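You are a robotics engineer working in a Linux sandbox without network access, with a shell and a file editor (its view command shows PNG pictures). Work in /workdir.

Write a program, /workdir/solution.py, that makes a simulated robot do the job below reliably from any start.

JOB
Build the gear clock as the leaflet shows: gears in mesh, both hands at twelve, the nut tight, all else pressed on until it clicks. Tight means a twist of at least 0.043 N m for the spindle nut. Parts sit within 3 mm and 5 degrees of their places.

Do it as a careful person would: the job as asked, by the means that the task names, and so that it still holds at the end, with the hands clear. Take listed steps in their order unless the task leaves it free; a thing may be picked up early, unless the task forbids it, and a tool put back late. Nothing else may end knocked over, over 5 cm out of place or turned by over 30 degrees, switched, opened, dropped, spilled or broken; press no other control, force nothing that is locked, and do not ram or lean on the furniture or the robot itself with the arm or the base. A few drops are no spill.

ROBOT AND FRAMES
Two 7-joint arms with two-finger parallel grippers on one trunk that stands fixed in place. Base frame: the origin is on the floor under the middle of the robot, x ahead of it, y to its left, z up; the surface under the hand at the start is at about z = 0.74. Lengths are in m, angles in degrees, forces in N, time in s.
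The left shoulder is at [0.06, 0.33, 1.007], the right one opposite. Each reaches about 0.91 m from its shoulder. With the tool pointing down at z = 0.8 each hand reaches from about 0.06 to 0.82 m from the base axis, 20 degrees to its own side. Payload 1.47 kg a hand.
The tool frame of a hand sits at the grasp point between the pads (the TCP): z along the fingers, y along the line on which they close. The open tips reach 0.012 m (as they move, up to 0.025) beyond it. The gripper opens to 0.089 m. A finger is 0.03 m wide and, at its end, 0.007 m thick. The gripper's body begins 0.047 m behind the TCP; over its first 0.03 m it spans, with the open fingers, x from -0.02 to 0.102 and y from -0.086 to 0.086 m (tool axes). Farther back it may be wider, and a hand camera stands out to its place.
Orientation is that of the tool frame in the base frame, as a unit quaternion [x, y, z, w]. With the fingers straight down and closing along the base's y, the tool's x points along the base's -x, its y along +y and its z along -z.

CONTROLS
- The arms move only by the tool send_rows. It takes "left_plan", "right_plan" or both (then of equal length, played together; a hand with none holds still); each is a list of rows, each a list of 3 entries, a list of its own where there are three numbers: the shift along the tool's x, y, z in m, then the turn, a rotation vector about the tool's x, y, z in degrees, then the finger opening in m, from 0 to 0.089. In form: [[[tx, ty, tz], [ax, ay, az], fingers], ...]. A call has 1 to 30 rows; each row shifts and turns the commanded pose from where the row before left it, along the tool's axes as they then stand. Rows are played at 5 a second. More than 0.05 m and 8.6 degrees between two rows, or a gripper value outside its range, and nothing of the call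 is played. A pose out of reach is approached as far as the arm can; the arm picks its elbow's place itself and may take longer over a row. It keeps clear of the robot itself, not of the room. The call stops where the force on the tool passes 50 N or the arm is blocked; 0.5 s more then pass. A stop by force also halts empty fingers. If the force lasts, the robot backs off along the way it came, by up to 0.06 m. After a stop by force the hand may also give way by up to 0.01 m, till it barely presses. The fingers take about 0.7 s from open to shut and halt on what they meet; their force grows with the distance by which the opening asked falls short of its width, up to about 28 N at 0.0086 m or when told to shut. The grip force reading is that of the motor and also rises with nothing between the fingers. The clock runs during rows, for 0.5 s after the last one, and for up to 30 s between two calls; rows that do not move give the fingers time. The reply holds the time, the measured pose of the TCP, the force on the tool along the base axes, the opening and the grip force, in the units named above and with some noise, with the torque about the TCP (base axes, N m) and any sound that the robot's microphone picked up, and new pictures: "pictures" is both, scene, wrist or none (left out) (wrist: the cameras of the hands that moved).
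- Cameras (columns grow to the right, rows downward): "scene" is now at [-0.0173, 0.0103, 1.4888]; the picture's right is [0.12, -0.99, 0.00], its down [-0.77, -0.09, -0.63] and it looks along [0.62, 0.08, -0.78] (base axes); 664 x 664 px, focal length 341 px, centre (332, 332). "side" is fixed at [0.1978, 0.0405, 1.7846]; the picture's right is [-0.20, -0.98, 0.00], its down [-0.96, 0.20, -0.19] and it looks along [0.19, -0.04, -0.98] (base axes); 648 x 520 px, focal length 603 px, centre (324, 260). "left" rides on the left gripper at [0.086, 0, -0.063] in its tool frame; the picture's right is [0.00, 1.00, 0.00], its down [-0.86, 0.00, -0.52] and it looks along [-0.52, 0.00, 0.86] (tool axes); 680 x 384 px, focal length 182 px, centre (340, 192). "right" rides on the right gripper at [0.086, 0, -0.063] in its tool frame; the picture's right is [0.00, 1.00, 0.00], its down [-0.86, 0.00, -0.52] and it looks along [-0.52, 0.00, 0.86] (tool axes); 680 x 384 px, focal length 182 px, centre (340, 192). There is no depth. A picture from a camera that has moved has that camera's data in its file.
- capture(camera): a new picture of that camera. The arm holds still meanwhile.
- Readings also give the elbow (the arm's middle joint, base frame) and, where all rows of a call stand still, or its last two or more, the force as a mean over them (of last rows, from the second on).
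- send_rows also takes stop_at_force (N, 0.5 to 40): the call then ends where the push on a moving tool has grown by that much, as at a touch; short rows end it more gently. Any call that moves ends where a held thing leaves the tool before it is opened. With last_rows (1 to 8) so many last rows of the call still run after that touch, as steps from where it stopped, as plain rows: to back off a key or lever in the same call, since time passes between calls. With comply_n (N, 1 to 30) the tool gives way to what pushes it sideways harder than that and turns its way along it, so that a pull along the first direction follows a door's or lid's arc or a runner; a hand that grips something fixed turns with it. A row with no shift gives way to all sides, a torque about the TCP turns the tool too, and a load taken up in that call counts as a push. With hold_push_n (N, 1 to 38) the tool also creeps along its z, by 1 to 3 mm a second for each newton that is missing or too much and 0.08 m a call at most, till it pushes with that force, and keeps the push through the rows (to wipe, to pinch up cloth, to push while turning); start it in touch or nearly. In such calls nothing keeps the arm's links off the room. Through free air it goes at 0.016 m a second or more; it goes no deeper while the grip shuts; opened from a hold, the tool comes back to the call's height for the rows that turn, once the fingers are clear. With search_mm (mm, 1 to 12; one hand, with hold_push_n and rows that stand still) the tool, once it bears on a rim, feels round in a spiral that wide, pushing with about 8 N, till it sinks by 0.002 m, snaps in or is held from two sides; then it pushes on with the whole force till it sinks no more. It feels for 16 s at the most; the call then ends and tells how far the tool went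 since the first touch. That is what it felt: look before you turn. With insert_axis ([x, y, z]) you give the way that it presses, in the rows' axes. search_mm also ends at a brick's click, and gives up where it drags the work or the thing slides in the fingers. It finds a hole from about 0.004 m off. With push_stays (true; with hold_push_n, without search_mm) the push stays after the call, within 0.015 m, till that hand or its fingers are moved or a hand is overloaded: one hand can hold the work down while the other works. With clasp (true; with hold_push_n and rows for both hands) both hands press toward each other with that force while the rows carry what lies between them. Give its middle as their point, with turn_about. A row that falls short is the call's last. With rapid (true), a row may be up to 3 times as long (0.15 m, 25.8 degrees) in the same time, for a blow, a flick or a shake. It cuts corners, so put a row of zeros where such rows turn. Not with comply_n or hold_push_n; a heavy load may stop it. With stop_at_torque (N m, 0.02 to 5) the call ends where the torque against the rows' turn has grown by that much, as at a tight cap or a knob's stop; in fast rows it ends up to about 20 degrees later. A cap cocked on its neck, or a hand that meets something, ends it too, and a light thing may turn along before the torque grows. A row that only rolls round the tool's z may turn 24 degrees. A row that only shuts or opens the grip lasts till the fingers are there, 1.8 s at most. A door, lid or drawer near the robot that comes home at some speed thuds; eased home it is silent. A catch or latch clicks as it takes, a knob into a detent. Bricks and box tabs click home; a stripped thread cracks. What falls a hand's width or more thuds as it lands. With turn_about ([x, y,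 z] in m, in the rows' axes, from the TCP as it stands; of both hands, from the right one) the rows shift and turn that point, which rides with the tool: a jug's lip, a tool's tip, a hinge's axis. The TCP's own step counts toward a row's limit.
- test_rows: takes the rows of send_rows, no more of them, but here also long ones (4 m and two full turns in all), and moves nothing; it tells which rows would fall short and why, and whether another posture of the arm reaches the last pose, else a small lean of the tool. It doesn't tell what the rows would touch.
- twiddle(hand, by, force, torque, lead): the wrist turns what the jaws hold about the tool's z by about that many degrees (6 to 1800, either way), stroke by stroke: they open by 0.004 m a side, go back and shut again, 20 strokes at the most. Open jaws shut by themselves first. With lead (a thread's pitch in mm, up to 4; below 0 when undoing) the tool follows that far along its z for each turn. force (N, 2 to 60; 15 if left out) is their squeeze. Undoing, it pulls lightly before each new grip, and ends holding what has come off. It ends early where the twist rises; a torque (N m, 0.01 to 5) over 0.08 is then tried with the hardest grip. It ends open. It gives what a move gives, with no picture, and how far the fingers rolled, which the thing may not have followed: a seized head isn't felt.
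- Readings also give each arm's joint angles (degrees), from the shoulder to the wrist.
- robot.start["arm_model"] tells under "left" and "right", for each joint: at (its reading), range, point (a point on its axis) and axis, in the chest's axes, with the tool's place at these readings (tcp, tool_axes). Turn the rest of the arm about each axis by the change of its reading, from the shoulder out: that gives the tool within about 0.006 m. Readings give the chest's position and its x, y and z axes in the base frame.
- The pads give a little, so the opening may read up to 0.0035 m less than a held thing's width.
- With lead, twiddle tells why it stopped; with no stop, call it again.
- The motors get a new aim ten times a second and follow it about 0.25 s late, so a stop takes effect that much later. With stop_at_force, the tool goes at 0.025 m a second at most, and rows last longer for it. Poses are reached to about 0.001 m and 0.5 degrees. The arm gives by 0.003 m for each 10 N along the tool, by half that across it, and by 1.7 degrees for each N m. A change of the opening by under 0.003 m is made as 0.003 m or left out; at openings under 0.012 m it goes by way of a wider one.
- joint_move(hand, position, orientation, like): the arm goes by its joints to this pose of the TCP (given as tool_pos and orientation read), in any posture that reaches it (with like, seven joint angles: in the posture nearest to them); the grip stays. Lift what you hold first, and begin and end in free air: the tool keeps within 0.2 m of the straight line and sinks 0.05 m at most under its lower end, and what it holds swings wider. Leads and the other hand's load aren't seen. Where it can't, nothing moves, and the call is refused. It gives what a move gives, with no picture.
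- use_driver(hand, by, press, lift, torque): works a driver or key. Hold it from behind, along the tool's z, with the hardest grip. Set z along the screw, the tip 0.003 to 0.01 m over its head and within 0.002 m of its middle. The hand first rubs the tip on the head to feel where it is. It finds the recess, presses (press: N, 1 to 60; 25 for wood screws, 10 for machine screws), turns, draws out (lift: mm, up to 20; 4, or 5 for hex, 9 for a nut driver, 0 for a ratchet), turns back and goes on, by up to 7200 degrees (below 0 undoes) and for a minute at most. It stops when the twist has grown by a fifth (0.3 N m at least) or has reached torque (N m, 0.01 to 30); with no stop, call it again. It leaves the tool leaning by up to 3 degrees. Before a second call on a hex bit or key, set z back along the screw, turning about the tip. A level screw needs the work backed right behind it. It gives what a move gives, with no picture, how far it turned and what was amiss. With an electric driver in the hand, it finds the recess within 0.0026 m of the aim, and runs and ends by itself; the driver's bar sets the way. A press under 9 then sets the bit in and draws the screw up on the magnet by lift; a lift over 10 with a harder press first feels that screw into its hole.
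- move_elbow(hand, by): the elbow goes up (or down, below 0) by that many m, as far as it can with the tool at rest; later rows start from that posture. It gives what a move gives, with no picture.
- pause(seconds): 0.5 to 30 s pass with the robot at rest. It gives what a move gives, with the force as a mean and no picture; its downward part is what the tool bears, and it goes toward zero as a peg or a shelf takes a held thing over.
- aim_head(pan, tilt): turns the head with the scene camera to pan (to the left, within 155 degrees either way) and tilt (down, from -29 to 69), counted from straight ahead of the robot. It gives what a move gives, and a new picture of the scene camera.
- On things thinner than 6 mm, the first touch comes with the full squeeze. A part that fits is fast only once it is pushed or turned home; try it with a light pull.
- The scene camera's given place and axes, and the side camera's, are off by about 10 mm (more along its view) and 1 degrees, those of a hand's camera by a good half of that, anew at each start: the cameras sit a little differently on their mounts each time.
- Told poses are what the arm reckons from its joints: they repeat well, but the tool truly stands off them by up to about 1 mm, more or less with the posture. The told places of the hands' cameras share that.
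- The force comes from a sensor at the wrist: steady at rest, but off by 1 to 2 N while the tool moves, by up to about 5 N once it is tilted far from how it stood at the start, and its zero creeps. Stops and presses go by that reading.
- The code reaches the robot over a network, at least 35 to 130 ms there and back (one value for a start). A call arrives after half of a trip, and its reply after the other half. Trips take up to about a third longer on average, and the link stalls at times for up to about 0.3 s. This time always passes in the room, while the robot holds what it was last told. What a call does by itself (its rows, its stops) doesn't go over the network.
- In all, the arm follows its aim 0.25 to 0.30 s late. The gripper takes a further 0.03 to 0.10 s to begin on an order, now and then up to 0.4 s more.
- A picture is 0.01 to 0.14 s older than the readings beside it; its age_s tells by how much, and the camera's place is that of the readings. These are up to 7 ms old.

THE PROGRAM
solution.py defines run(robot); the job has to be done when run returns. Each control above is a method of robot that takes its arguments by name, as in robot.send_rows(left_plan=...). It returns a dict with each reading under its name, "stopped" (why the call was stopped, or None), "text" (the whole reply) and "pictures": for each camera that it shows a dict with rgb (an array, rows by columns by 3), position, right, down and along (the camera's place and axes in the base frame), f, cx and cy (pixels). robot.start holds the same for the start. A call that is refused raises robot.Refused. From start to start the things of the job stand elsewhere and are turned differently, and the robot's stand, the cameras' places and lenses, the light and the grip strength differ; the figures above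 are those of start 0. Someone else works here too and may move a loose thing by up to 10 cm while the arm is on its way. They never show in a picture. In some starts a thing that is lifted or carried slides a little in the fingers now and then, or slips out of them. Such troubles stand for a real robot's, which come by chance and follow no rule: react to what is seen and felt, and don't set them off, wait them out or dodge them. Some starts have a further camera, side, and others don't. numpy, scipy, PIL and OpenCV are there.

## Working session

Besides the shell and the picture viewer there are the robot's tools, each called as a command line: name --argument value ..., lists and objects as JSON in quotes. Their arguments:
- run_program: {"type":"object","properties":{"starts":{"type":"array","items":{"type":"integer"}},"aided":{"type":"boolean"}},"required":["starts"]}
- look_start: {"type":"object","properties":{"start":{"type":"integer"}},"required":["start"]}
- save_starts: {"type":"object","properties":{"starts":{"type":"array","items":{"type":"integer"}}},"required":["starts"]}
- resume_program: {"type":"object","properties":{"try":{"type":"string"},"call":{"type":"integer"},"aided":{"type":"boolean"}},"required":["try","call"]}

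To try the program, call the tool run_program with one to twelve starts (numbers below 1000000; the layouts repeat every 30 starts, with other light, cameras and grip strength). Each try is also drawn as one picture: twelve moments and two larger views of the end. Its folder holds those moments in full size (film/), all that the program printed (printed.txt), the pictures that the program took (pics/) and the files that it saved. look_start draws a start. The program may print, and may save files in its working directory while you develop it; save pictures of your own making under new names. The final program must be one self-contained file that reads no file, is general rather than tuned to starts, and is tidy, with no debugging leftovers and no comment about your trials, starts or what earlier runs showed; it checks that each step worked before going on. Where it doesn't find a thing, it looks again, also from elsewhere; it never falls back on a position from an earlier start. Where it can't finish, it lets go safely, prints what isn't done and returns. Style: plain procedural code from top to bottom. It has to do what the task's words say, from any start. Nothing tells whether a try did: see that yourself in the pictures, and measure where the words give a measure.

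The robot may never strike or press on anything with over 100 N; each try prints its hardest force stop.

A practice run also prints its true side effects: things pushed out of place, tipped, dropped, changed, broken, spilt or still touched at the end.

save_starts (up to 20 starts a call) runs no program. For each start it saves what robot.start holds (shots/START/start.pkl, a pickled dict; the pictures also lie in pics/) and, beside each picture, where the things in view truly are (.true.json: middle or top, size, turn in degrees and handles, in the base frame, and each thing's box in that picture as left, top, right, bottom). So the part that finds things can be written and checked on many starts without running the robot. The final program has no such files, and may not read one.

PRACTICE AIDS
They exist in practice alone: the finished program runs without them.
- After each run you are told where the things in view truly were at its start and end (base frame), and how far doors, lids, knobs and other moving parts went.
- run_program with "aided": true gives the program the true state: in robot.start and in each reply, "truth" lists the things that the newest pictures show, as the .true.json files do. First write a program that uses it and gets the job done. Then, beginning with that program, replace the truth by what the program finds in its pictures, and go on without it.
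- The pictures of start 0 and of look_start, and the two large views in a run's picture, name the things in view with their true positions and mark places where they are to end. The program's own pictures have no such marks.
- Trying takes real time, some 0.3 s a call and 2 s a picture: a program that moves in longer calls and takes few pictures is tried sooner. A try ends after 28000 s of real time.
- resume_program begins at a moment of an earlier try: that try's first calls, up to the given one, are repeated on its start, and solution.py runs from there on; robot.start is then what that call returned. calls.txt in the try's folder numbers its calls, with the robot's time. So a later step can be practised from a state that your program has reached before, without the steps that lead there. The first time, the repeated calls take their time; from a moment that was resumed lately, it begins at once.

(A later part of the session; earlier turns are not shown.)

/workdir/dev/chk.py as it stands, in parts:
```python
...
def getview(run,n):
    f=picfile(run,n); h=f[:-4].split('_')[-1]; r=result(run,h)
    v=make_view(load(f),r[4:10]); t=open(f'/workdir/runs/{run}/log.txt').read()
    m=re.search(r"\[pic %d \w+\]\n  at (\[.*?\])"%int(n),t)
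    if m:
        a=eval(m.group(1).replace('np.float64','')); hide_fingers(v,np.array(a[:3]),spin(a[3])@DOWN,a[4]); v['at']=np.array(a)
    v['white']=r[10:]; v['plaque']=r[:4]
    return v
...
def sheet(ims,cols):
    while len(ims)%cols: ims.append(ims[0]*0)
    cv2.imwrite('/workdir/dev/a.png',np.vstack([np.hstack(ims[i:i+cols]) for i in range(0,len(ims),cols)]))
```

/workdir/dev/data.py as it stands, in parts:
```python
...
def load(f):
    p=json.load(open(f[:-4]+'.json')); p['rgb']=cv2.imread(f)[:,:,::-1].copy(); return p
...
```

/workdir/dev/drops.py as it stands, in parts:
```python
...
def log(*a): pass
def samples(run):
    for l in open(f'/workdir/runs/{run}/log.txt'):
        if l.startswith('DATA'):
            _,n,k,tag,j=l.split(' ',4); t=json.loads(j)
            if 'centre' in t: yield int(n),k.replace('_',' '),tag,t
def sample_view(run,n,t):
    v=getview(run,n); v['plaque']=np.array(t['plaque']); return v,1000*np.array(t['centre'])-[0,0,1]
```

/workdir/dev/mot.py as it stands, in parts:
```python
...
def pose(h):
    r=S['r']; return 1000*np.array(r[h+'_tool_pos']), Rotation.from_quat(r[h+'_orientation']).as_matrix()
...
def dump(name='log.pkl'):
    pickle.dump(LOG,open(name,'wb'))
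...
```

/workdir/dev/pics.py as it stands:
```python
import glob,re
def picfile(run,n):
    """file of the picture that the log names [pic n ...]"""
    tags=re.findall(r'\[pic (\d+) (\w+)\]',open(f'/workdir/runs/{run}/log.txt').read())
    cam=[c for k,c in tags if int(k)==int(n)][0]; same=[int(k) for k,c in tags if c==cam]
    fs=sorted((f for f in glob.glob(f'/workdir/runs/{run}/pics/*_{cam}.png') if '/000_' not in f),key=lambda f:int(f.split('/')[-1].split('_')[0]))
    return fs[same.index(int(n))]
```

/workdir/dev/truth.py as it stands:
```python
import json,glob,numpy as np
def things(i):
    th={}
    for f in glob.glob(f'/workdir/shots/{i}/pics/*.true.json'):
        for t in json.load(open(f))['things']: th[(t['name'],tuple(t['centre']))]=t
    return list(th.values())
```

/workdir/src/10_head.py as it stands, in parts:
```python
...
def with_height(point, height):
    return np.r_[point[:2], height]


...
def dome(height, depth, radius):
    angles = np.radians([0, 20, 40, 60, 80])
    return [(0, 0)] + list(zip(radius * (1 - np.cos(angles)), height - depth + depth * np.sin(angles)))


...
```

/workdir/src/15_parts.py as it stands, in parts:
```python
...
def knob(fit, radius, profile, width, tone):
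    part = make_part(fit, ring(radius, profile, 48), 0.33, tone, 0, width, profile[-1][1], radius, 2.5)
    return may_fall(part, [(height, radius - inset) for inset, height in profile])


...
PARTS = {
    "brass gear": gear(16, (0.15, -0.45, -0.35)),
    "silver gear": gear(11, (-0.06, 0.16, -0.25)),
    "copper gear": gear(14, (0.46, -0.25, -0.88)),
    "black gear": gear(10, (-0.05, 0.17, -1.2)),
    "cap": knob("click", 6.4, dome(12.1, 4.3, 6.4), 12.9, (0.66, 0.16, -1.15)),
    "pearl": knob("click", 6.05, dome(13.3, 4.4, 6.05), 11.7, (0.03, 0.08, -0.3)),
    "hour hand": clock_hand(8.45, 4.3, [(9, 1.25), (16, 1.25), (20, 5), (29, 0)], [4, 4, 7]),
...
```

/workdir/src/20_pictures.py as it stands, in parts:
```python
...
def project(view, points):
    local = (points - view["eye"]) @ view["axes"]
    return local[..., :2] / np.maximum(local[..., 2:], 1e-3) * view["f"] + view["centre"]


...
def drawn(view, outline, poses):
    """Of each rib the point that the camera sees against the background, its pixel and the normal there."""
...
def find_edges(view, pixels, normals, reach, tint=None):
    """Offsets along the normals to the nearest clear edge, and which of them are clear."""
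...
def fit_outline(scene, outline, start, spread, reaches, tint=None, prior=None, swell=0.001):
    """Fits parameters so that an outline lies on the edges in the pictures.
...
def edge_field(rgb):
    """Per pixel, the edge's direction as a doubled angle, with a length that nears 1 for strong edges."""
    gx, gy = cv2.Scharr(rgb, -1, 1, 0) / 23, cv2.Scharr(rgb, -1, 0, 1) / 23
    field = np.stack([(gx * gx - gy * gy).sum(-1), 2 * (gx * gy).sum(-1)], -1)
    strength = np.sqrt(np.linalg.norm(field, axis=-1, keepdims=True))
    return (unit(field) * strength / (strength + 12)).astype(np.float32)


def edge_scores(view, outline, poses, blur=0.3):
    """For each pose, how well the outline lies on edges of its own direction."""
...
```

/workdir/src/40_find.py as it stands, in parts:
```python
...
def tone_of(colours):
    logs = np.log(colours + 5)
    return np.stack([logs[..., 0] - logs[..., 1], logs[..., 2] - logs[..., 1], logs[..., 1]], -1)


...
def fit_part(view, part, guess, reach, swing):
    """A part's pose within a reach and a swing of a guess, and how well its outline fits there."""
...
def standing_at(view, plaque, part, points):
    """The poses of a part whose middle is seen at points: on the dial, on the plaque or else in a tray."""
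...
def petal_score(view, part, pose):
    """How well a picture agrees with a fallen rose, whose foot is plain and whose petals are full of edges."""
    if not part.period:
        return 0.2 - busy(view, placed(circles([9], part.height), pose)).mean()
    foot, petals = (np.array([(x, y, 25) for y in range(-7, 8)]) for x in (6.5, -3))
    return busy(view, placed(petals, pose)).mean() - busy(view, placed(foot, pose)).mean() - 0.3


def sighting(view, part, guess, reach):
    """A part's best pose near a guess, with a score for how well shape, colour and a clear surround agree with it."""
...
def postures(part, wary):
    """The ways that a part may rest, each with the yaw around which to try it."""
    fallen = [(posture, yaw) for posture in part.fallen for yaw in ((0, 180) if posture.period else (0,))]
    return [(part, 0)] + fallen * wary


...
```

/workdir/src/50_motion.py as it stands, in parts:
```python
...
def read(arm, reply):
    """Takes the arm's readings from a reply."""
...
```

```bash
cd /workdir && awk '/===== pearl call 355/{p=1} p{print; n++} n>95{exit}' runs/024_start11/log.txt | grep -v "rejected\|^  at\|plaque" | cut -c1-110; echo; head -12 runs/024_start24/log.txt | cut -c1-170; grep -n "blocked" -B3 -A3 runs/024_start24/log.txt | cut -c1-190 | head -30
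```

```text
===== pearl call 355
  survey (0, -270) right 
  [pic 359 right]
   spotted [ 509.2  -321.83  745.34    0.  ] 0.7 0
   spotted [ 496.82 -271.03  745.34    0.  ] 0.75 0
  [pic 361 right]
   spotted [ 496.58 -270.95  745.34    0.  ] 0.5 0
  felt -0.04 yaw -46.3 shift 0
  grip 11.5 [  0.27   0.6  -27.7   46.41] [ 496.6  -270.96  745.3 ]
PUT DOWN [ 480.6  -196.96  745.3 ] -46.41
  survey (0, -270) right 
  [pic 374 right]
   spotted [ 479.71 -197.14  745.34    0.  ] 0.78 0
   spotted [ 508.86 -321.95  745.34    0.  ] 0.67 0
  [pic 377 left]
  [pic 380 right]
   spotted [ 509.58 -321.52  745.34    0.  ] 0.58 0
  felt -0.04 yaw -46.92 shift 0
  grip 11.5 [  0.45   0.6  -27.8   47.03] [ 509.6  -321.54  745.3 ]
PUT DOWN [ 459.6  -213.54  745.3 ] -47.03
  survey (0, -270) right 
  [pic 393 right]
   spotted [ 481.43 -195.14  745.34    0.  ] 0.79 0
   spotted [ 456.19 -215.1   745.34    0.  ] 0.74 0
  [pic 396 left]
   spotted [ 455.04 -216.07  745.34    0.  ] 0.57 0
  [pic 398 left]
   spotted [ 479.4  -196.25  745.34    0.  ] 0.37 0
  [pic 400 left]
   spotted [ 454.82 -216.26  745.34    0.  ] 0.58 0
  [pic 402 left]
   spotted [ 480.23 -196.35  745.34    0.  ] 0.54 0
  [pic 404 left]
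   spotted [ 486.97 -195.22  745.34    0.  ] 0.34 0
   spotted [ 455.1  -216.28  745.34    0.  ] 0.64 0
  felt -0.04 yaw 9.11 shift 0
  grip 12.0 [ -0.06   0.6  -28.2   -9.4 ] [ 486.99 -195.22  745.3 ]
  [pic 414 left]
  held [ -7.63   0.17 -28.2   -9.4 ] change [-7.57 -0.43  0.    0.  ] score 0.56
  [pic 419 left]
  held [ -7.07  -0.23 -28.2   -9.4 ] change [ 0.56 -0.4  -0.    0.  ] score 0.57
  sunk 4.06 foot 3.74 xy err [0.09 0.09]
  [pic 426 left]
  touch: foot 5.02 gap 0.0 False
   !! snap None
  pressed [-1.3  1.  25.7] foot 3.22 True
===== pearl call 449
  survey (0, -270) right 
  [pic 453 right]
   spotted [ 456.08 -215.33  745.25    0.  ] 0.74 0
  elbow left moved [0.  0.3 0.2] lean -90.27 -69.48 [-50.8, -40.1, 23.4, 146.9, 15.6, 71.5, -155.1] [-44.6, -3
  [pic 457 left]
  survey (0, 270) left 
  [pic 459 left]
  survey (0, 60) left 
  [pic 461 left]
  survey (0, -60) left 
  elbow left moved [0.  0.4 0.1] lean 100.5 65.98 [-22.3, 34.0, 54.0, 97.5, -29.9, 64.5, -120.5] [-11.6, 27.9,
  [pic 464 left]
  survey (-90, 170) left 
  [pic 466 left]

spot 1.5 [596. 112. 759. 268.]
before [329.3 491.5 979. ] [-59.7, -34.6, 24.3, 143.3, 14.4, 69.7, 95.6]
unwound [329.9 492.2 979.6] [-27.0, -31.4, -3.5, 143.7, -1.8, 67.7, -138.4]
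  elbow right moved [ 0.  -0.1  0.1] lean -10.97 -10.97 [43.7, -8.5, -14.7, 115.4, -2.3, 72.8, -123.0] [43.8, -8.5, -14.7, 115.4, -2.3, 72.8, -123.0]
   !! None stopped in row 6 (right hand): the arm was blocked; the commanded pose is now the measured one
   go short right [ 330. -268.  979.] [ 333.6 -261.9  978.3] [ 0.11 -0.03  0.  ] [35.3, -40.8, -17.5, 148.3, -12.0, 71.6, -127.2]
before [ 331.1 -265.7  978.7] [34.9, -41.6, -17.5, 148.6, -12.5, 72.4, -127.6]
   !! None stopped (right hand): the arm was blocked (forearm on something outside); the commanded pose is now the measured one
unwound [ 330.3 -266.7  979.5] [31.1, -41.1, -14.4, 148.7, -10.2, 72.0, -129.7]
  [pic 10 right]
  at [560.6, 82.8, 907.5999999999999, np.float64(-20.281741802824627), 88.8] lean 6.1
spot 1.47 [620.  96. 759. 272.]
2-before [329.3 491.5 979. ] [-59.7, -34.6, 24.3, 143.3, 14.4, 69.7, 95.6]
3-unwound [329.9 492.2 979.6] [-27.0, -31.4, -3.5, 143.7, -1.8, 67.7, -138.4]
4-  elbow right moved [ 0.  -0.1  0.1] lean -10.97 -10.97 [43.7, -8.5, -14.7, 115.4, -2.3, 72.8, -123.0] [43.8, -8.5, -14.7, 115.4, -2.3, 72.8, -123.0]
5:   !! None stopped in row 6 (right hand): the arm was blocked; the commanded pose is now the measured one
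6-   go short right [ 330. -268.  979.] [ 333.6 -261.9  978.3] [ 0.11 -0.03  0.  ] [35.3, -40.8, -17.5, 148.3, -12.0, 71.6, -127.2]
7-before [ 331.1 -265.7  978.7] [34.9, -41.6, -17.5, 148.6, -12.5, 72.4, -127.6]
8:   !! None stopped (right hand): the arm was blocked (forearm on something outside); the commanded pose is now the measured one
9-unwound [ 330.3 -266.7  979.5] [31.1, -41.1, -14.4, 148.7, -10.2, 72.0, -129.7]
10-  [pic 10 right]
11-  at [560.6, 82.8, 907.5999999999999, np.float64(-20.281741802824627), 88.8] lean 6.1
```

```bash
cd /workdir && for r in runs/0{15,16,17,18,19,20,21,22,24}*; do awk -v r=$r '/=====/{p=/nut/} p&&/sunk/{s=s" "$2} END{if(s!="")print r, substr(s,1,80)}' $r/log.txt 2>/dev/null; done; cat dev/data.py | head -40
```

```text
runs/020_start0  14.71 1.73
runs/020_start1  13.4 1.97
runs/020_start3  7.79 2.07
runs/020_start4  7.98 1.84
runs/021_start0  8.85 2.49
runs/021_start10  6.26 2.34
runs/021_start3  1.99 1.99 1.99 1.99 1.89 2.09 1.89 2.16 2.16 2.16 2.06 1.96 2.06 2.16 2.02 1.72
runs/024_start13  14.41 1.29 1.39 -0.61 0.09 -0.61 -0.91 -0.81 1.26 1.06 1.16 0.96 0.86 0.96 0.56
runs/024_start24  15.11 0.14 2.24
runs/024_start3  8.26 1.84
runs/024_start7  6.01 2.45
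import json,glob,pickle,cv2,numpy as np,sys
sys.path.insert(0,'/workdir/dev')
from truth import things
def load(f):
    p=json.load(open(f[:-4]+'.json')); p['rgb']=cv2.imread(f)[:,:,::-1].copy(); return p
def yaw(t): return [v for k,v in t.items() if 'turn' in k or 'yaw' in k][0]
def sp(d): c,s=np.cos(np.radians(d)),np.sin(np.radians(d)); return np.array([[c,-s],[s,c]])
def layout(i):
    """list of (kind, x, y, yaw) and the plaque"""
    T=things(i%30); out=[]
    for t in T:
        n=t['name']; c=1000*np.array(t['centre'][:2])
        if 'plaque' in n: pl=np.r_[c,759,yaw(t)]; continue
        k='cap' if 'cap' in n else 'pearl' if 'pearl' in n else n.split()[0]
        out.append((k,*c,yaw(t)))
    cr=[o for o in out if o[0]=='cream']
    if cr:
        c=np.array(cr[0][1:3]); R=sp(cr[0][3]+97)
        for k,p in (('teal',(406.5,-253.7)),('hour',(485.6,-150.55)),('minute',(479.2,-202.2)),('nut',(475.2,-256.1))):
            out.append((k,*(c+R@(np.array(p)-(413.4,-196.2))),cr[0][3]+90))
    return out,pl
```

```bash
cd /workdir && cat dev/crop.py && grep -A4 "pic 377\|pic 457\|pic 404" runs/024_start11/log.txt | cut -c1-130 && cd dev && python3 crop.py 024_start11 260,110,420,230 4 2 377 404 457 398
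```

```text
import sys,cv2,numpy as np,glob
from pics import picfile
# crop.py run x0,y0,x1,y1 scale cols n1 n2 ...
run=sys.argv[1]; x0,y0,x1,y1=map(int,sys.argv[2].split(',')); sc=float(sys.argv[3]); cols=int(sys.argv[4]); ims=[]
for n in sys.argv[5:]:
    r=run
    if ':' in n: r,n=n.split(':')
    f=picfile(r,n)
    im=cv2.resize(cv2.imread(f)[y0:y1,x0:x1],None,fx=sc,fy=sc,interpolation=cv2.INTER_CUBIC); cv2.putText(im,n,(4,16),0,.6,(0,0,255),2); ims.append(im)
while len(ims)%cols: ims.append(ims[0]*0)
cv2.imwrite('/workdir/dev/a.png',np.vstack([np.hstack(ims[i:i+cols]) for i in range(0,len(ims),cols)]))
  [pic 377 left]
  at [480.2, -197.9, 833.4, np.float64(-0.11447692961329094), 24.0] lean 75.74
   rejected [ 366.14 -124.53  745.34    0.  ] 0.28
   rejected [ 485.35 -197.53  745.34    0.  ] 0.31
  [pic 380 right]
--
  [pic 404 left]
  at [480.9, -196.70000000000002, 833.4, np.float64(-0.11436199531124709), 24.0] lean 77.87
   rejected [ 366.81 -123.65  745.34    0.  ] 0.29
   spotted [ 486.97 -195.22  745.34    0.  ] 0.34 0
   spotted [ 455.1  -216.28  745.34    0.  ] 0.64 0
--
  [pic 457 left]
  at [457.9, -214.79999999999998, 832.9, np.float64(0.3435454994454038), 24.0] lean 80.46
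   rejected [ 461.91 -215.6   745.25    0.  ] 0.29
  survey (0, 270) left 
  [pic 459 left]
```

View /workdir/dev/a.png

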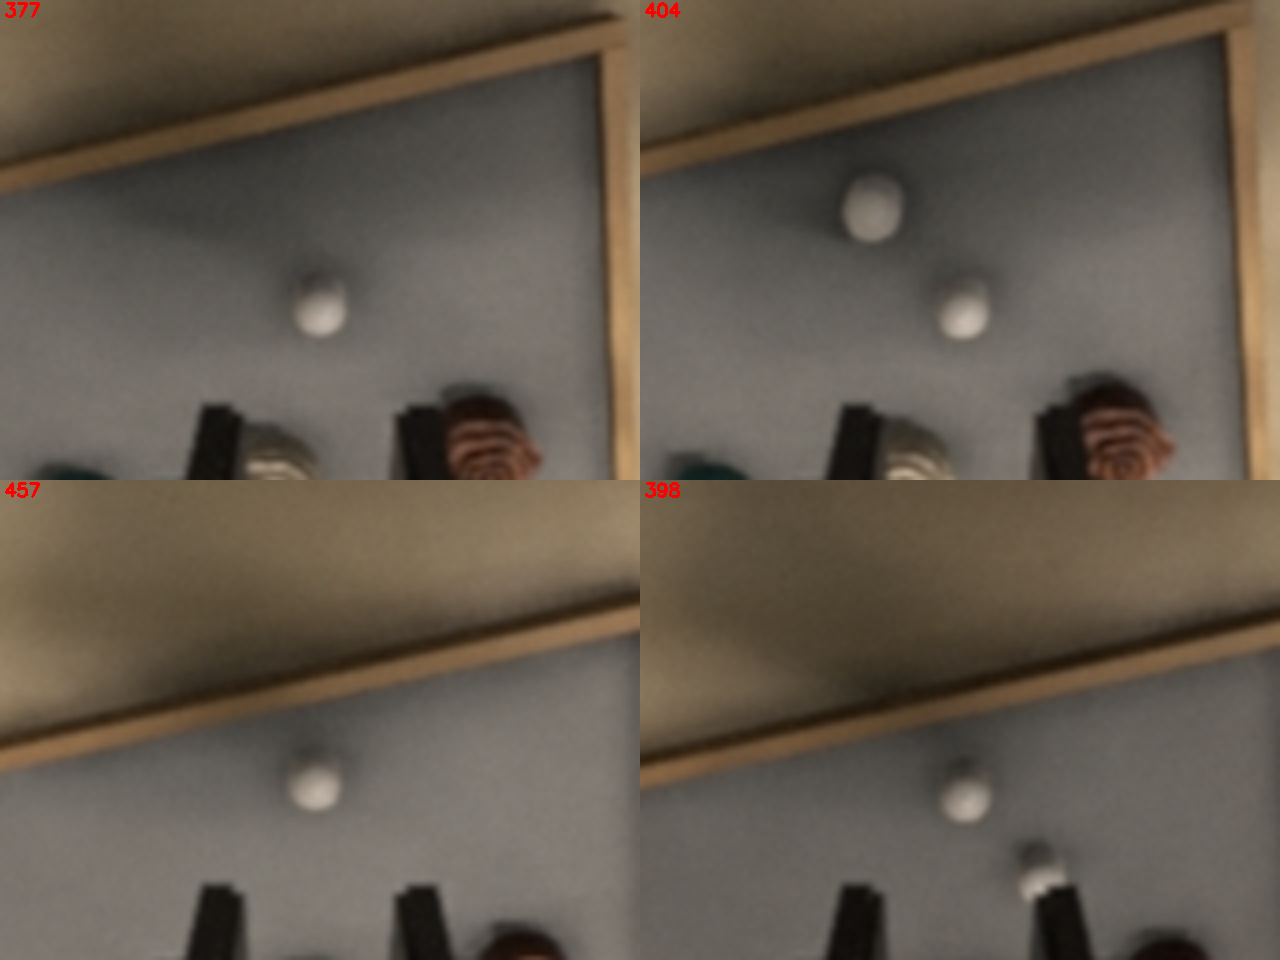

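```bash
cd /workdir && awk '/===== pearl call 449/{p=1} p{print}' runs/024_start11/log.txt | grep -v "rejected\|^  at\|plaque\|elbow\|spotted" | tr -s ' ' | awk '/pic/{printf "%s%s ", $2, ""; next} {print}' | cut -c1-110 | sed -n '8,62p'
```

```text
469 472  survey (70, 220) left 
474  survey (70, -220) right 
477  survey (-70, 380) left 
481  survey (-70, -380) right 
484 487  felt 5.15 yaw -3.13 shift 0
GRASP failed
 survey (-70, -380) right 
494 497  felt 5.15 yaw 49.9 shift 0
 grip 11.5 [ 0.18 0.6 -31.75 -49.9 ] [ 455.09 -215.88 745.25]
PUT DOWN [624.21 76.38 760.25] 49.9
512 516  identify [625.95 77.55 754.09 -0. ] 0.41 72 [0.4 0.41 0.4 0.35]
 felt 0.31 yaw 30.96 shift 10.5
 grip 11.5 [ 10.35 0.6 -27.8 -31.1 ] [625.93 77.53 760.4 ]
TIP OVER [624.57 76.72 760.09] 98.65 [ 0.46 0.39 -0.4 ] [ 0.05 -0. -0.03] [-146.9, -45.6, 143.6, 106.4, 105.1,
 down at [-1.47 16.68 24.11] 12.0
534 538  identify [625.25 79.67 754.01 -86.35] 0.5 62 [0.32 0.29 0.5 0.49]
 felt 0.39 yaw 3.11 shift 0
 grip 14.5 [ -0.3 0.6 -28.1 -89.44] [625.23 79.66 760.4 ]
PUT DOWN [624.55 76.51 760.01] 147.76
554 558  identify [624. 74.54 754.22 32.15] 0.56 62 [0.47 0.39 0.56 0.47]
 felt 0.28 yaw 31.63 shift 10.5
 grip 12.0 [ 10.4 0.6 -27.8 0.58] [623.99 74.53 760.5 ]
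TIP OVER [624.47 76.47 760.22] 98.63 [ 0.01 -0.02 0.52] [ 0.15 -0.09 0.11] [-145.5, -40.1, 146.1, 106.7, 96.4,
 down at [-1.57 13.93 28.38] 12.0
576 580  identify [625.49 82.29 760.2 -59.76] 0.46 62 [0.41 0.3 0.46 0.37]
 felt 0.3 yaw 30.34 shift 0
 grip 12.0 [ 0.42 0.6 -27.7 -90.36] [625.47 82.28 760.5 ]
PUT DOWN [624.33 76.56 760.2 ] 148.67
596 600  identify [623.1 77.02 754.07 129.82] 0.45 62 [0.38 0.4 0.44 0.45]
 felt 0.33 yaw 120.81 shift 10.5
 grip 12.0 [ 10.38 0.6 -27.8 9.16] [623.08 77. 760.4 ]
TIP OVER [624.69 76.59 760.07] 98.65 [ 0.47 0.59 -0.21] [ 0.26 -0.14 -0.08] [-145.6, -40.2, 146.1, 106.6, 96.6
 down at [-1.09 13.71 26.63] 12.0
618 622  identify [627.69 80.68 754.06 276.35] 0.59 62 [0.48 0.39 0.51 0.59]
 felt 0.44 yaw 6.29 shift 0
 grip 14.5 [ 0.17 0.6 -27.9 270.04] [627.66 80.66 760.5 ]
PUT DOWN [624.32 76.4 760.06] -211.74
638 642  identify [625.77 72.66 760.1 22.04] 0.48 62 [0.34 0.28 0.48 0.41]
 felt 0.4 yaw 22.54 shift 10.5
 grip 12.0 [ 10.2 0.6 -27.6 -0.69] [625.75 72.66 760.5 ]
TIP OVER [624.43 76.32 760.1 ] 98.62 [ 0.22 0.53 -0.23] [-0.03 -0.11 -0.2 ] [-145.0, -40.6, 145.3, 106.5, 96.7
 down at [-1.03 13.78 28.3 ] 12.0
660 664  identify [625.66 81.37 754.22 22.84] 0.47 62 [0.44 0.38 0.47 0.42]
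 felt 0.08 yaw 23.27 shift 10.5
 grip 12.0 [ 10.53 0.6 -27.8 -0.47] [625.65 81.36 760.3 ]
TIP OVER [624.36 76.56 760.22] 98.63 [-0.1 0.19 0.39] [-0.07 -0.03 -0.02] [-144.6, -40.8, 144.7, 106.4, 96.9, 
 down at [-1.16 14.04 26.98] 12.0
682 686  identify [620.46 79.24 754.02 -82.2 ] 0.51 62 [0.38 0.33 0.51 0.41]
 felt 0.48 yaw 7.9 shift 0
 grip 14.5 [ 0.76 0.6 -27.6 -90.11] [620.44 79.22 760.5 ]
PUT DOWN [624.42 76.44 760.02] 148.42
702 706  identify [625.18 76.66 754.02 30.59] 0.53 62 [0.45 0.4 0.53 0.47]
 felt 0.48 yaw 30.86 shift 10.5
 grip 12.0 [ 10.33 0.6 -27.6 -0.27] [625.16 76.64 760.5 ]
TIP OVER [624.61 76.53 760.02] 98.64 [0.35 0.25 0.21] [0.24 0.16 0.07] [-143.8, -41.1, 143.8, 106.6, 97.7, 76.
```

```bash
cd /workdir && grep -A1 "pic 516\|pic 558" runs/024_start11/log.txt | cut -c1-130 && cd dev && python3 crop.py 024_start11 305,35,375,115 4.5 4 516 538 558 580 600 622 642 664
```

```text
  [pic 516 left]
  at [688.4, 125.3, 811.6, np.float64(37.55814495752588), 88.7] lean -63.07
--
  [pic 558 left]
  at [688.6999999999999, 123.1, 812.2, np.float64(36.83363455709001), 88.7] lean -64.15
```

View /workdir/dev/a.png

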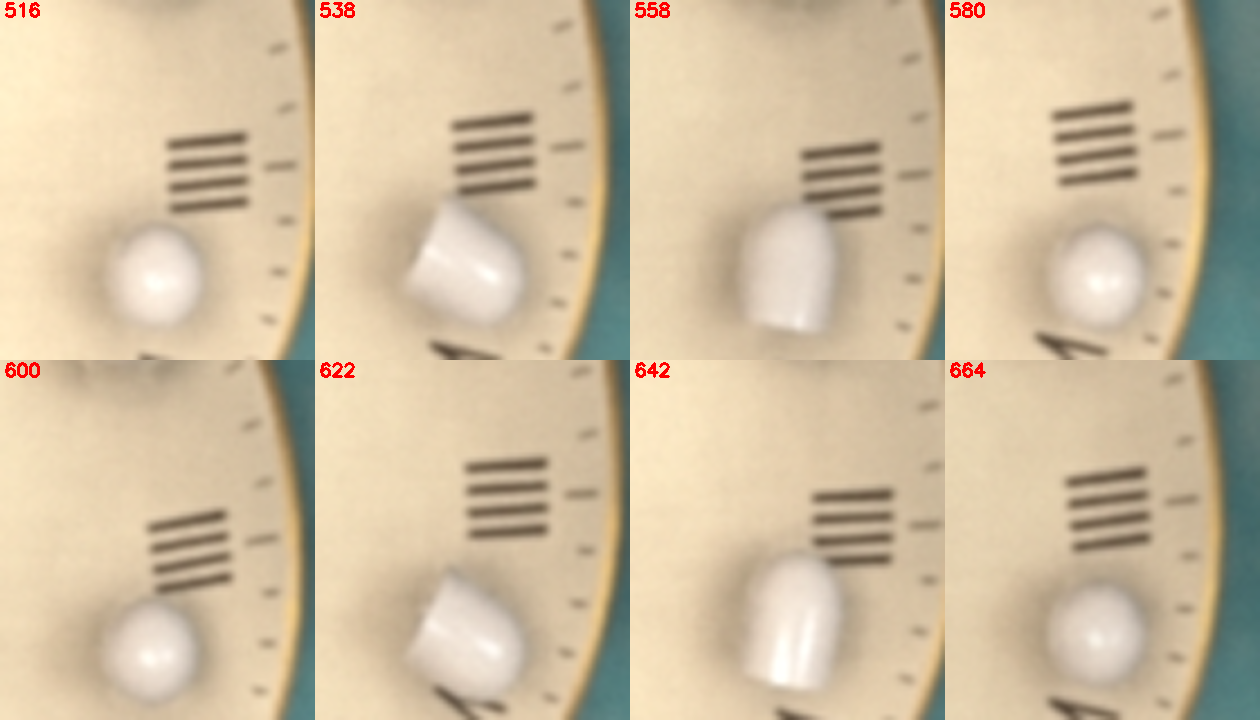

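```bash
cd /workdir/dev && cat drops.py t39.py chk.py pics.py; grep -c identify ../runs/024_start13/log.txt ../runs/024_start11/log.txt ../runs/024_start24/log.txt ../runs/024_start7/log.txt  ../runs/024_start3/log.txt; ls ../runs/023_start0 | head; grep -c . ../runs/023_start0/log.txt
```

```text
exec(open('chk.py').read())
import json
def log(*a): pass
def samples(run):
    for l in open(f'/workdir/runs/{run}/log.txt'):
        if l.startswith('DATA'):
            _,n,k,tag,j=l.split(' ',4); t=json.loads(j)
            if 'centre' in t: yield int(n),k.replace('_',' '),tag,t
def sample_view(run,n,t):
    v=getview(run,n); v['plaque']=np.array(t['plaque']); return v,1000*np.array(t['centre'])-[0,0,1]
exec(open('drops.py').read())
import time
ims=[]; T=[]
for run in sys.argv[1:]:
  for n,k,tag,t in samples(run):
    if tag not in ('over','tipped','tray'): continue
    v,p=sample_view(run,n,t); part=PARTS[k]; L=[]
    def log(*a): L.append(a)
    t0=time.time(); s=identify(v,v['plaque'],part,np.r_[p[:2]+[2.5,-2],t['foot_top_z'][0]*1000]); T.append(time.time()-t0)
    true=0 if t['tilt']<30 else 72 if t['tilt']>120 else 62
    print(n,k,t['tilt'],'NONE' if s is None else '' if s.part.lean==true else 'WRONG',L[0][-1],(L[0][1][:2]-p[:2]).round(1))
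    c=project(v,p).astype(int); h=26 if 'rose' not in k else 44
    if s and true and (h<c[0]<680-h and h<c[1]<384-h):
        im=overlay(v,[(s.part.outline,s.pose)],(c[0]-h,c[1]-h,c[0]+h,c[1]+h),75/h,False)[:150,:150].copy(); cv2.putText(im,f"{n} t{t['tilt']}",(2,12),0,.45,(0,255,255),1); ims.append(im)
sheet(ims,9); print(np.mean(T))
import sys,re; sys.path.insert(0,'/workdir/dev')
for f in ('10_head','15_parts','20_pictures','30_plaque','40_find'): exec(open(f'/workdir/src/{f}.py').read())
from data import *
from pics import picfile
np.set_printoptions(suppress=True, linewidth=220, precision=2)
def log(*a): print(*a)
def result(run,h):
    l=[l for l in open(f'/workdir/runs/{run}/log.txt') if l.startswith('RESULT '+h)][-1]
    return np.array(eval(l[l.index('['):]))
def getview(run,n):
    f=picfile(run,n); h=f[:-4].split('_')[-1]; r=result(run,h)
    v=make_view(load(f),r[4:10]); t=open(f'/workdir/runs/{run}/log.txt').read()
    m=re.search(r"\[pic %d \w+\]\n  at (\[.*?\])"%int(n),t)
    if m:
        a=eval(m.group(1).replace('np.float64','')); hide_fingers(v,np.array(a[:3]),spin(a[3])@DOWN,a[4]); v['at']=np.array(a)
    v['white']=r[10:]; v['plaque']=r[:4]
    return v
def overlay(v,items,box=(200,90,480,290),sc=2.3,mask=True):
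    x0,y0,x1,y1=box
    im=np.clip(v['rgb'],0,255)[:,:,::-1].copy()
    if mask: im[v['shown']<.5]+=[0,40,0]
    im=cv2.resize(np.clip(im[y0:y1,x0:x1],0,255).astype('u1'),None,fx=sc,fy=sc,interpolation=cv2.INTER_CUBIC)
    for o,p in items:
        for q in drawn(v,o,np.array(p,float))[1]: cv2.circle(im,tuple(((q-[x0,y0]+.5)*sc).astype(int).tolist()),1,(0,0,255),-1)
    return im
def sheet(ims,cols):
    while len(ims)%cols: ims.append(ims[0]*0)
    cv2.imwrite('/workdir/dev/a.png',np.vstack([np.hstack(ims[i:i+cols]) for i in range(0,len(ims),cols)]))
import glob,re
def picfile(run,n):
    """file of the picture that the log names [pic n ...]"""
    tags=re.findall(r'\[pic (\d+) (\w+)\]',open(f'/workdir/runs/{run}/log.txt').read())
    cam=[c for k,c in tags if int(k)==int(n)][0]; same=[int(k) for k,c in tags if c==cam]
    fs=sorted((f for f in glob.glob(f'/workdir/runs/{run}/pics/*_{cam}.png') if '/000_' not in f),key=lambda f:int(f.split('/')[-1].split('_')[0]))
    return fs[same.index(int(n))]
../runs/024_start13/log.txt:83
../runs/024_start11/log.txt:24
../runs/024_start24/log.txt:21
../runs/024_start7/log.txt:1
../runs/024_start3/log.txt:1
calls.txt
film
film.png
log.txt
pics
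printed.txt
solution.py
307
```

```bash
cd /workdir/dev && cat > t40.py <<'E'
exec(open('drops.py').read())
import pickle
# all close top views: (run, n, kind, point, true lean or None)
S=[]
for n,k,tag,t in samples('023_start0'):
    if tag in ('over','tipped','tray'):
        v,p=sample_view('023_start0',n,t); S.append(['023_start0',n,k,np.r_[p[:2],t['foot_top_z'][0]*1000],0 if t['tilt']<30 else 72 if t['tilt']>120 else 62,v['plaque']])
for run in ('024_start11','024_start13','024_start24'):
    k=None
    for l in open(f'/workdir/runs/{run}/log.txt'):
        if l.startswith('====='): k=l[6:l.index(' call')]
        m=re.match(r'\s+\[pic (\d+)',l)
        if m: n=int(m.group(1))
        if l.startswith('  plaque'):
            q=np.array(l[l.index('[')+1:l.index(']')].split(),float)
            if int(l.split(']')[1].split()[2])>100: pl=q
        if 'identify' in l and k!='nut':
            q=np.array(l[l.index('[')+1:l.index(']')].split(),float); S.append([run,n,k,q[:3],None,pl])
pickle.dump(S,open('top.pkl','wb')); print(len(S))
ims=[]
for i,(run,n,k,p,true,pl) in enumerate(S):
    v=getview(run,n); c=project(v,p+[0,0,5]).astype(int); h=24 if 'rose' not in k else 42
    im=np.pad(np.clip(v['rgb'],0,255)[:,:,::-1],((60,60),(60,60),(0,0)))[np.clip(c[1],0,383)+60-h:np.clip(c[1],0,383)+60+h,np.clip(c[0],0,679)+60-h:np.clip(c[0],0,679)+60+h]
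    im=cv2.resize(im.astype('u1'),(88,88),interpolation=cv2.INTER_CUBIC); cv2.putText(im,f"{i}{k[0]} {'' if true is None else true}",(1,11),0,.4,(255,0,0),1); ims.append(im)
sheet(ims,16)
E
python3 t40.py
```

```text
151
```

View /workdir/dev/a.png

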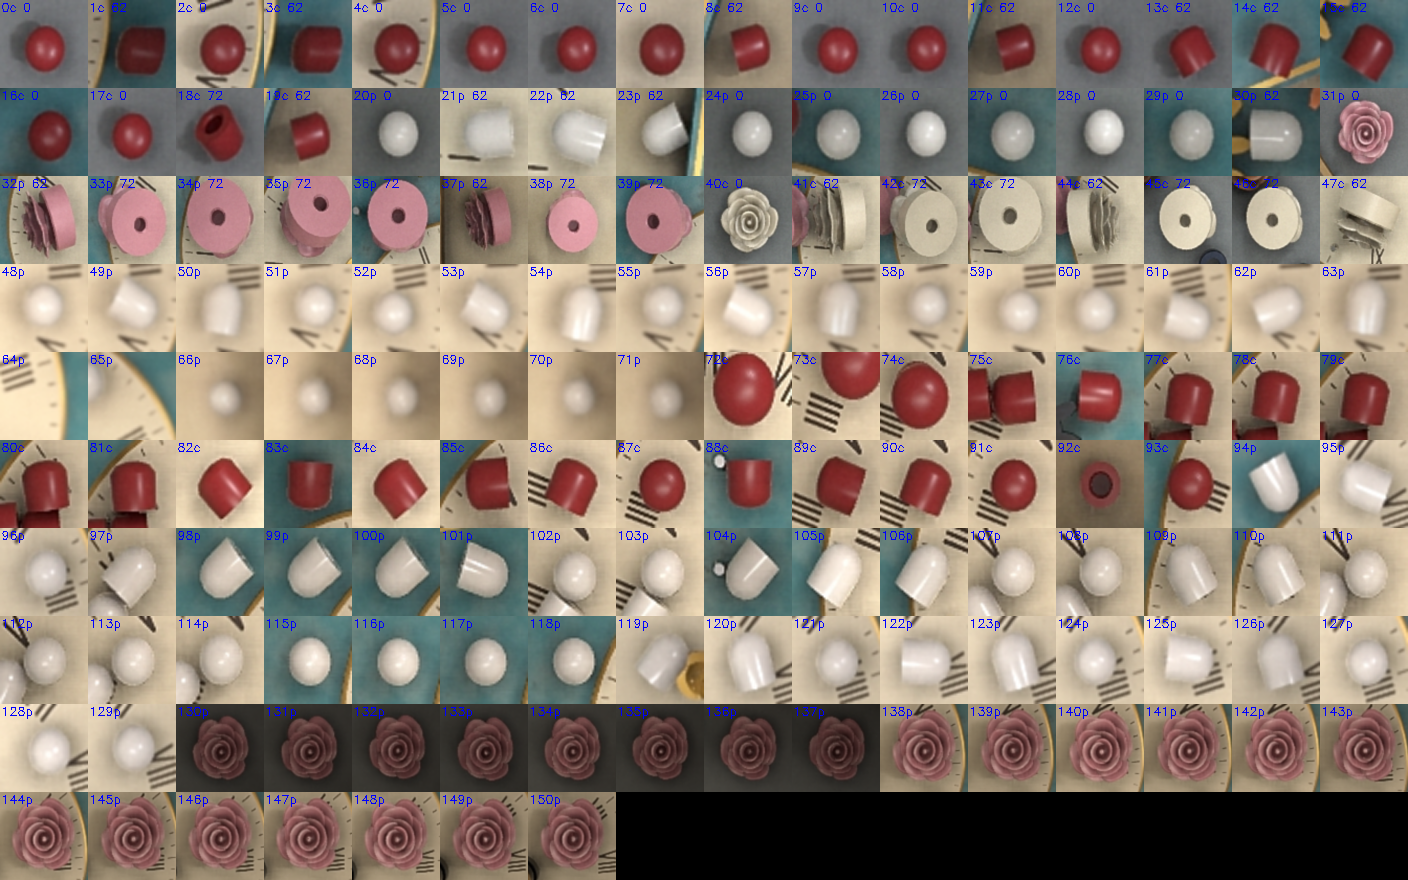

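```bash
cd /workdir/dev && cat > top.py <<'E'
exec(open('drops.py').read())
import pickle
S=pickle.load(open('top.pkl','rb'))
U=[48,51,52,55,58,59,60,*range(66,72),87,91,93,96,102,103,107,108,*range(111,119),121,124,127,128,129,130,133,137,138,144,150]
for i in range(48,151):
    S[i][4]=0 if i in U else 72 if i==92 else -1 if i in(64,) else None if i in (65,72,73,74) or i>129 else 62
S[18][4]=None
def sview(i):
    run,n,k,p,true,pl=S[i]; v=getview(run,n); v['plaque']=pl; return v
E
cat > t41.py <<'E'
exec(open('top.py').read())
# fit the shape of lying knobs
for name,ids,grid in (('cap',[82,83,84,86,88,89,90,76],[(h,d,r) for h in (12.1,12.7,13.3) for d in (3.5,4.3,5,5.7,6.4) for r in (6.2,6.4,6.6)]),
                 ('pearl',[94,98,99,100,101,104,120,122,123,30],[(h,d,r) for h in (13.3,14,14.7,15.3) for d in (4.4,5.2,6,6.8) for r in (5.8,6.05,6.3)])):
    res={}
    V=[(sview(i),i) for i in ids]; P=[]
    for v,i in V:
        part=PARTS[name]; g=standing_at(v,v['plaque'],part,with_height(S[i][3],v['plaque'][2]+8))
        P.append(max((fit_part(v,part.fallen[1],g+[0,0,0,y],7.5,180) for y in (0,180)),key=lambda a:a[1])[0])
    for h,d,r in grid:
        o=knob('',r,dome(h,d,r),1,(0,0,0)).fallen[1].outline; sc=[]
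        for (v,i),p in zip(V,P):
            q,_=fit_outline(lambda t:[(v,t)],o,p,[2,2,.01,5],[2,1.5,1.2])
            _,px,nr=drawn(v,o,q); off,cl=find_edges(v,px,nr,2.5); sc.append(np.mean(cl*np.exp(-.5*(off/.45)**2)))
        res[h,d,r]=np.mean(sc)
    print(name,[(k,round(res[k],3)) for k in sorted(res,key=lambda k:-res[k])[:6]])
E
time python3 t41.py
```

```text
cap [((12.1, 3.5, 6.4), np.float64(0.873)), ((12.1, 4.3, 6.4), np.float64(0.837)), ((12.1, 3.5, 6.2), np.float64(0.807)), ((12.1, 5, 6.4), np.float64(0.775)), ((12.1, 4.3, 6.6), np.float64(0.752)), ((12.1, 3.5, 6.6), np.float64(0.741))]
pearl [((14, 6, 6.05), np.float64(0.766)), ((14, 6.8, 6.05), np.float64(0.739)), ((14, 5.2, 6.05), np.float64(0.736)), ((13.3, 5.2, 6.05), np.float64(0.731)), ((13.3, 6, 6.05), np.float64(0.719)), ((13.3, 4.4, 6.05), np.float64(0.704))]
real	0m6.399s
user	0m6.378s
sys	0m0.304s
```

```bash
cd /workdir && sed -i 's/dome(13.3, 4.4, 6.05)/dome(14.1, 5.9, 6.05)/; s/dome(12.1, 4.3, 6.4)/dome(12.2, 3.9, 6.4)/' src/15_parts.py && cd dev && cat > t42.py <<'E'
exec(open('top.py').read())
from multiprocessing import Pool
def crisp(v,o,p,reach=2.5,s=.45):
    _,px,nr=drawn(v,o,p); off,cl=find_edges(v,px,nr,reach); return np.mean(cl*np.exp(-.5*(off/s)**2))
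def one(i):
    run,n,k,p,true,pl=S[i]
    if true is None: return
    v=sview(i); part=PARTS[k]
    g=standing_at(v,pl,part,with_height(p+[1.5,-2,0],(p[2] if i<48 else pl[2]+2.3)+part.height/2))
    R=[]
    for po,y in postures(part,True):
        r=[]
        for rise in (-6,0,5):
            s=sighting(v,po,g+[0,0,rise,y],7.5); q,_=fit_outline(lambda t:[(v,t)],po.outline,s.pose,[2,2,5,5],[2,1.5,1.2])
            r.append((s.score,edge_scores(v,po.outline,s.pose),crisp(v,po.outline,s.pose),crisp(v,po.outline,q),crisp(v,po.outline,q,4,.6),s.pose[3]))
        R.append(r)
    return i,k,true,np.array(R)
with Pool(8) as P: out=[o for o in P.map(one,range(len(S))) if o]
pickle.dump(out,open('t42.pkl','wb'))
E
time python3 t42.py; cat > t43.py <<'E'
import pickle,numpy as np
np.set_printoptions(suppress=True,precision=2,linewidth=200)
out=pickle.load(open('t42.pkl','rb'))
for nm,f in dict(old=lambda R:R[...,0],nob=lambda R:R[...,0]-[[0],[.06],[.06],[.06]],c=lambda R:R[...,2],c2=lambda R:R[...,3],c4=lambda R:R[...,4],mix=lambda R:R[...,0]+R[...,2],mix2=lambda R:R[...,0]+R[...,3],mix4=lambda R:R[...,0]+R[...,4]).items():
  for kk in ('cap','pearl','rose'):
    M=[]
    for i,k,true,R in out:
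        if kk not in k or true<0: continue
        s=f(R).max(1); s=np.array([s[0],s[1],max(s[2:])]); j=[0,72,62].index(true)
        M.append((round(float(s[j]-np.delete(s,j).max()),2),i,true))
    print(nm,kk,sorted(M)[:6],'median',np.median([m[0] for m in M]))
E
python3 t43.py
```

```text
old cap [(0.04, 92, 72), (0.05, 91, 0), (0.06, 2, 0), (0.06, 5, 0), (0.06, 16, 0), (0.06, 87, 0)] median 0.135
old pearl [(-0.14, 60, 0), (-0.11, 124, 0), (-0.1, 52, 0), (-0.1, 67, 0), (-0.07, 66, 0), (-0.07, 69, 0)] median 0.09
old rose [(0.07, 133, 0), (0.08, 130, 0), (0.11, 137, 0), (0.11, 138, 0), (0.13, 40, 0), (0.14, 31, 0)] median 0.26
nob cap [(-0.02, 92, 72), (0.02, 3, 62), (0.05, 80, 62), (0.05, 81, 62), (0.06, 1, 62), (0.08, 15, 62)] median 0.12
nob pearl [(-0.08, 60, 0), (-0.05, 63, 62), (-0.05, 124, 0), (-0.04, 52, 0), (-0.04, 67, 0), (-0.02, 50, 62)] median 0.08
nob rose [(0.08, 35, 72), (0.13, 133, 0), (0.14, 130, 0), (0.17, 137, 0), (0.17, 138, 0), (0.19, 40, 0)] median 0.22
c cap [(-0.35, 92, 72), (0.12, 93, 0), (0.14, 0, 0), (0.14, 1, 62), (0.14, 78, 62), (0.17, 80, 62)] median 0.305
c pearl [(-0.14, 70, 0), (-0.11, 55, 0), (-0.1, 52, 0), (-0.1, 59, 0), (-0.1, 71, 0), (-0.07, 67, 0)] median 0.13
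c rose [(-0.11, 144, 0), (-0.08, 35, 72), (-0.06, 138, 0), (-0.05, 130, 0), (-0.03, 31, 0), (-0.02, 39, 72)] median 0.04
c2 cap [(-0.32, 92, 72), (0.13, 0, 0), (0.13, 93, 0), (0.16, 80, 62), (0.16, 87, 0), (0.18, 6, 0)] median 0.33999999999999997
c2 pearl [(-0.1, 58, 0), (-0.07, 70, 0), (-0.03, 52, 0), (-0.02, 66, 0), (-0.02, 119, 62), (-0.01, 51, 0)] median 0.13
c2 rose [(-0.12, 144, 0), (-0.1, 35, 72), (-0.05, 130, 0), (-0.04, 39, 72), (-0.03, 31, 0), (-0.01, 138, 0)] median 0.05
c4 cap [(-0.16, 92, 72), (0.13, 0, 0), (0.16, 6, 0), (0.17, 80, 62), (0.18, 9, 0), (0.18, 87, 0)] median 0.29000000000000004
c4 pearl [(-0.16, 58, 0), (-0.08, 51, 0), (-0.06, 70, 0), (-0.04, 60, 0), (-0.02, 55, 0), (-0.02, 66, 0)] median 0.17
c4 rose [(-0.12, 144, 0), (-0.09, 35, 72), (-0.07, 138, 0), (-0.02, 39, 72), (0.05, 42, 72), (0.05, 130, 0)] median 0.08
mix cap [(-0.31, 92, 72), (0.24, 80, 62), (0.25, 0, 0), (0.26, 1, 62), (0.26, 6, 0), (0.26, 78, 62)] median 0.43
mix pearl [(-0.2, 52, 0), (-0.19, 70, 0), (-0.17, 71, 0), (-0.16, 67, 0), (-0.13, 59, 0), (-0.12, 60, 0)] median 0.21
mix rose [(0.03, 144, 0), (0.04, 138, 0), (0.05, 35, 72), (0.11, 130, 0), (0.11, 133, 0), (0.14, 31, 0)] median 0.31
mix2 cap [(-0.28, 92, 72), (0.22, 87, 0), (0.23, 0, 0), (0.25, 91, 0), (0.26, 80, 62), (0.26, 93, 0)] median 0.5
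mix2 pearl [(-0.21, 58, 0), (-0.17, 60, 0), (-0.13, 52, 0), (-0.12, 70, 0), (-0.07, 51, 0), (-0.04, 66, 0)] median 0.24
mix2 rose [(0.01, 144, 0), (0.04, 35, 72), (0.09, 133, 0), (0.1, 130, 0), (0.1, 138, 0), (0.17, 31, 0)] median 0.33
mix4 cap [(-0.11, 92, 72), (0.23, 91, 0), (0.24, 0, 0), (0.25, 6, 0), (0.26, 9, 0), (0.26, 80, 62)] median 0.435
mix4 pearl [(-0.2, 58, 0), (-0.19, 60, 0), (-0.12, 70, 0), (-0.09, 51, 0), (-0.08, 52, 0), (-0.07, 67, 0)] median 0.24
mix4 rose [(0.02, 144, 0), (0.04, 138, 0), (0.05, 35, 72), (0.16, 130, 0), (0.2, 133, 0), (0.21, 40, 0)] median 0.31
real	0m55.032s
user	1m38.585s
sys	0m9.135s
```

```bash
cd /workdir/dev && nproc && cat > t42.py <<'E'
exec(open('top.py').read())
from multiprocessing import Pool
cv2.setNumThreads(1)
K,W=float(sys.argv[1]),float(sys.argv[2])
def crisp(v,o,p,reach=2.5,s=.45):
    _,px,nr=drawn(v,o,p); off,cl=find_edges(v,px,nr,reach); return np.mean(cl*np.exp(-.5*(off/s)**2))
def one(i):
    run,n,k,p,true,pl=S[i]
    if true is None: return
    v=sview(i); part=PARTS[k]
    g=standing_at(v,pl,part,with_height(p+[1.5,-2,0],(p[2] if i<48 else pl[2]+2.3)+part.height/2))
    t=(K*tone_of(cv2.GaussianBlur(v['rgb'],(0,0),.5)+15)*[1,1,W]).astype(np.float32); w=dict(v,rgb=t,edges=edge_field(t))
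    R=[]
    for po,y in postures(part,True):
        r=[]
        for rise in (-6,0,5):
            q,sc=fit_part(w,po,g+[0,0,rise,y],7.5,180)
            r.append((sc+(po.lean>0)*part.petals*.5*petal_score(v,po,q) if po.lean else sc,sc,crisp(w,po.outline,q),0,crisp(w,po.outline,q,4,.6),q[3]))
        R.append(r)
    return i,k,true,np.array(R)
with Pool(4) as P: out=[o for o in P.map(one,range(len(S))) if o]
pickle.dump(out,open('t42.pkl','wb'))
E
sed -i "s/^for nm,f in dict.*/for nm,f in dict(e=lambda R:R[...,0],c=lambda R:R[...,2],mix=lambda R:R[...,0]+R[...,2]).items():/; s/sorted(M)\[:6\]/sorted(M)[:4]/" t43.py; for a in "250 0.25" "250 0.1"; do echo $a; python3 t42.py $a; python3 t43.py; done
```

```text
2
250 0.25
e cap [(-0.01, 3, 62), (-0.01, 92, 72), (0.02, 1, 62), (0.02, 11, 62)] median 0.125
e pearl [(-0.04, 97, 62), (-0.01, 60, 0), (0.03, 59, 0), (0.04, 55, 0)] median 0.11
e rose [(-0.01, 35, 72), (0.12, 133, 0), (0.14, 38, 72), (0.14, 130, 0)] median 0.18
c cap [(-0.13, 92, 72), (-0.04, 87, 0), (0.0, 8, 62), (0.0, 91, 0)] median 0.28
c pearl [(-0.21, 97, 62), (-0.15, 55, 0), (-0.09, 48, 0), (-0.09, 59, 0)] median 0.11
c rose [(-0.05, 35, 72), (-0.05, 150, 0), (-0.04, 40, 0), (-0.02, 144, 0)] median 0.07
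mix cap [(-0.14, 92, 72), (0.04, 8, 62), (0.05, 11, 62), (0.06, 19, 62)] median 0.37
mix pearl [(-0.28, 97, 62), (-0.07, 60, 0), (-0.06, 55, 0), (-0.04, 58, 0)] median 0.23
mix rose [(-0.09, 35, 72), (0.13, 36, 72), (0.14, 40, 0), (0.15, 150, 0)] median 0.23
250 0.1
e cap [(-0.02, 3, 62), (-0.01, 92, 72), (0.01, 11, 62), (0.01, 80, 62)] median 0.12
e pearl [(0.03, 97, 62), (0.05, 53, 62), (0.06, 51, 0), (0.06, 54, 62)] median 0.12
e rose [(-0.04, 35, 72), (0.05, 33, 72), (0.08, 34, 72), (0.08, 36, 72)] median 0.15
c cap [(-0.13, 92, 72), (-0.04, 87, 0), (-0.0, 8, 62), (0.01, 19, 62)] median 0.295
c pearl [(-0.1, 55, 0), (-0.1, 58, 0), (-0.07, 51, 0), (-0.07, 59, 0)] median 0.05
c rose [(-0.06, 35, 72), (-0.04, 33, 72), (-0.02, 36, 72), (-0.01, 40, 0)] median 0.06
mix cap [(-0.14, 92, 72), (0.03, 8, 62), (0.04, 11, 62), (0.05, 19, 62)] median 0.38
mix pearl [(-0.11, 97, 62), (-0.0, 51, 0), (0.0, 55, 0), (0.01, 58, 0)] median 0.17
mix rose [(-0.1, 35, 72), (-0.03, 33, 72), (0.04, 36, 72), (0.08, 44, 62)] median 0.23
```

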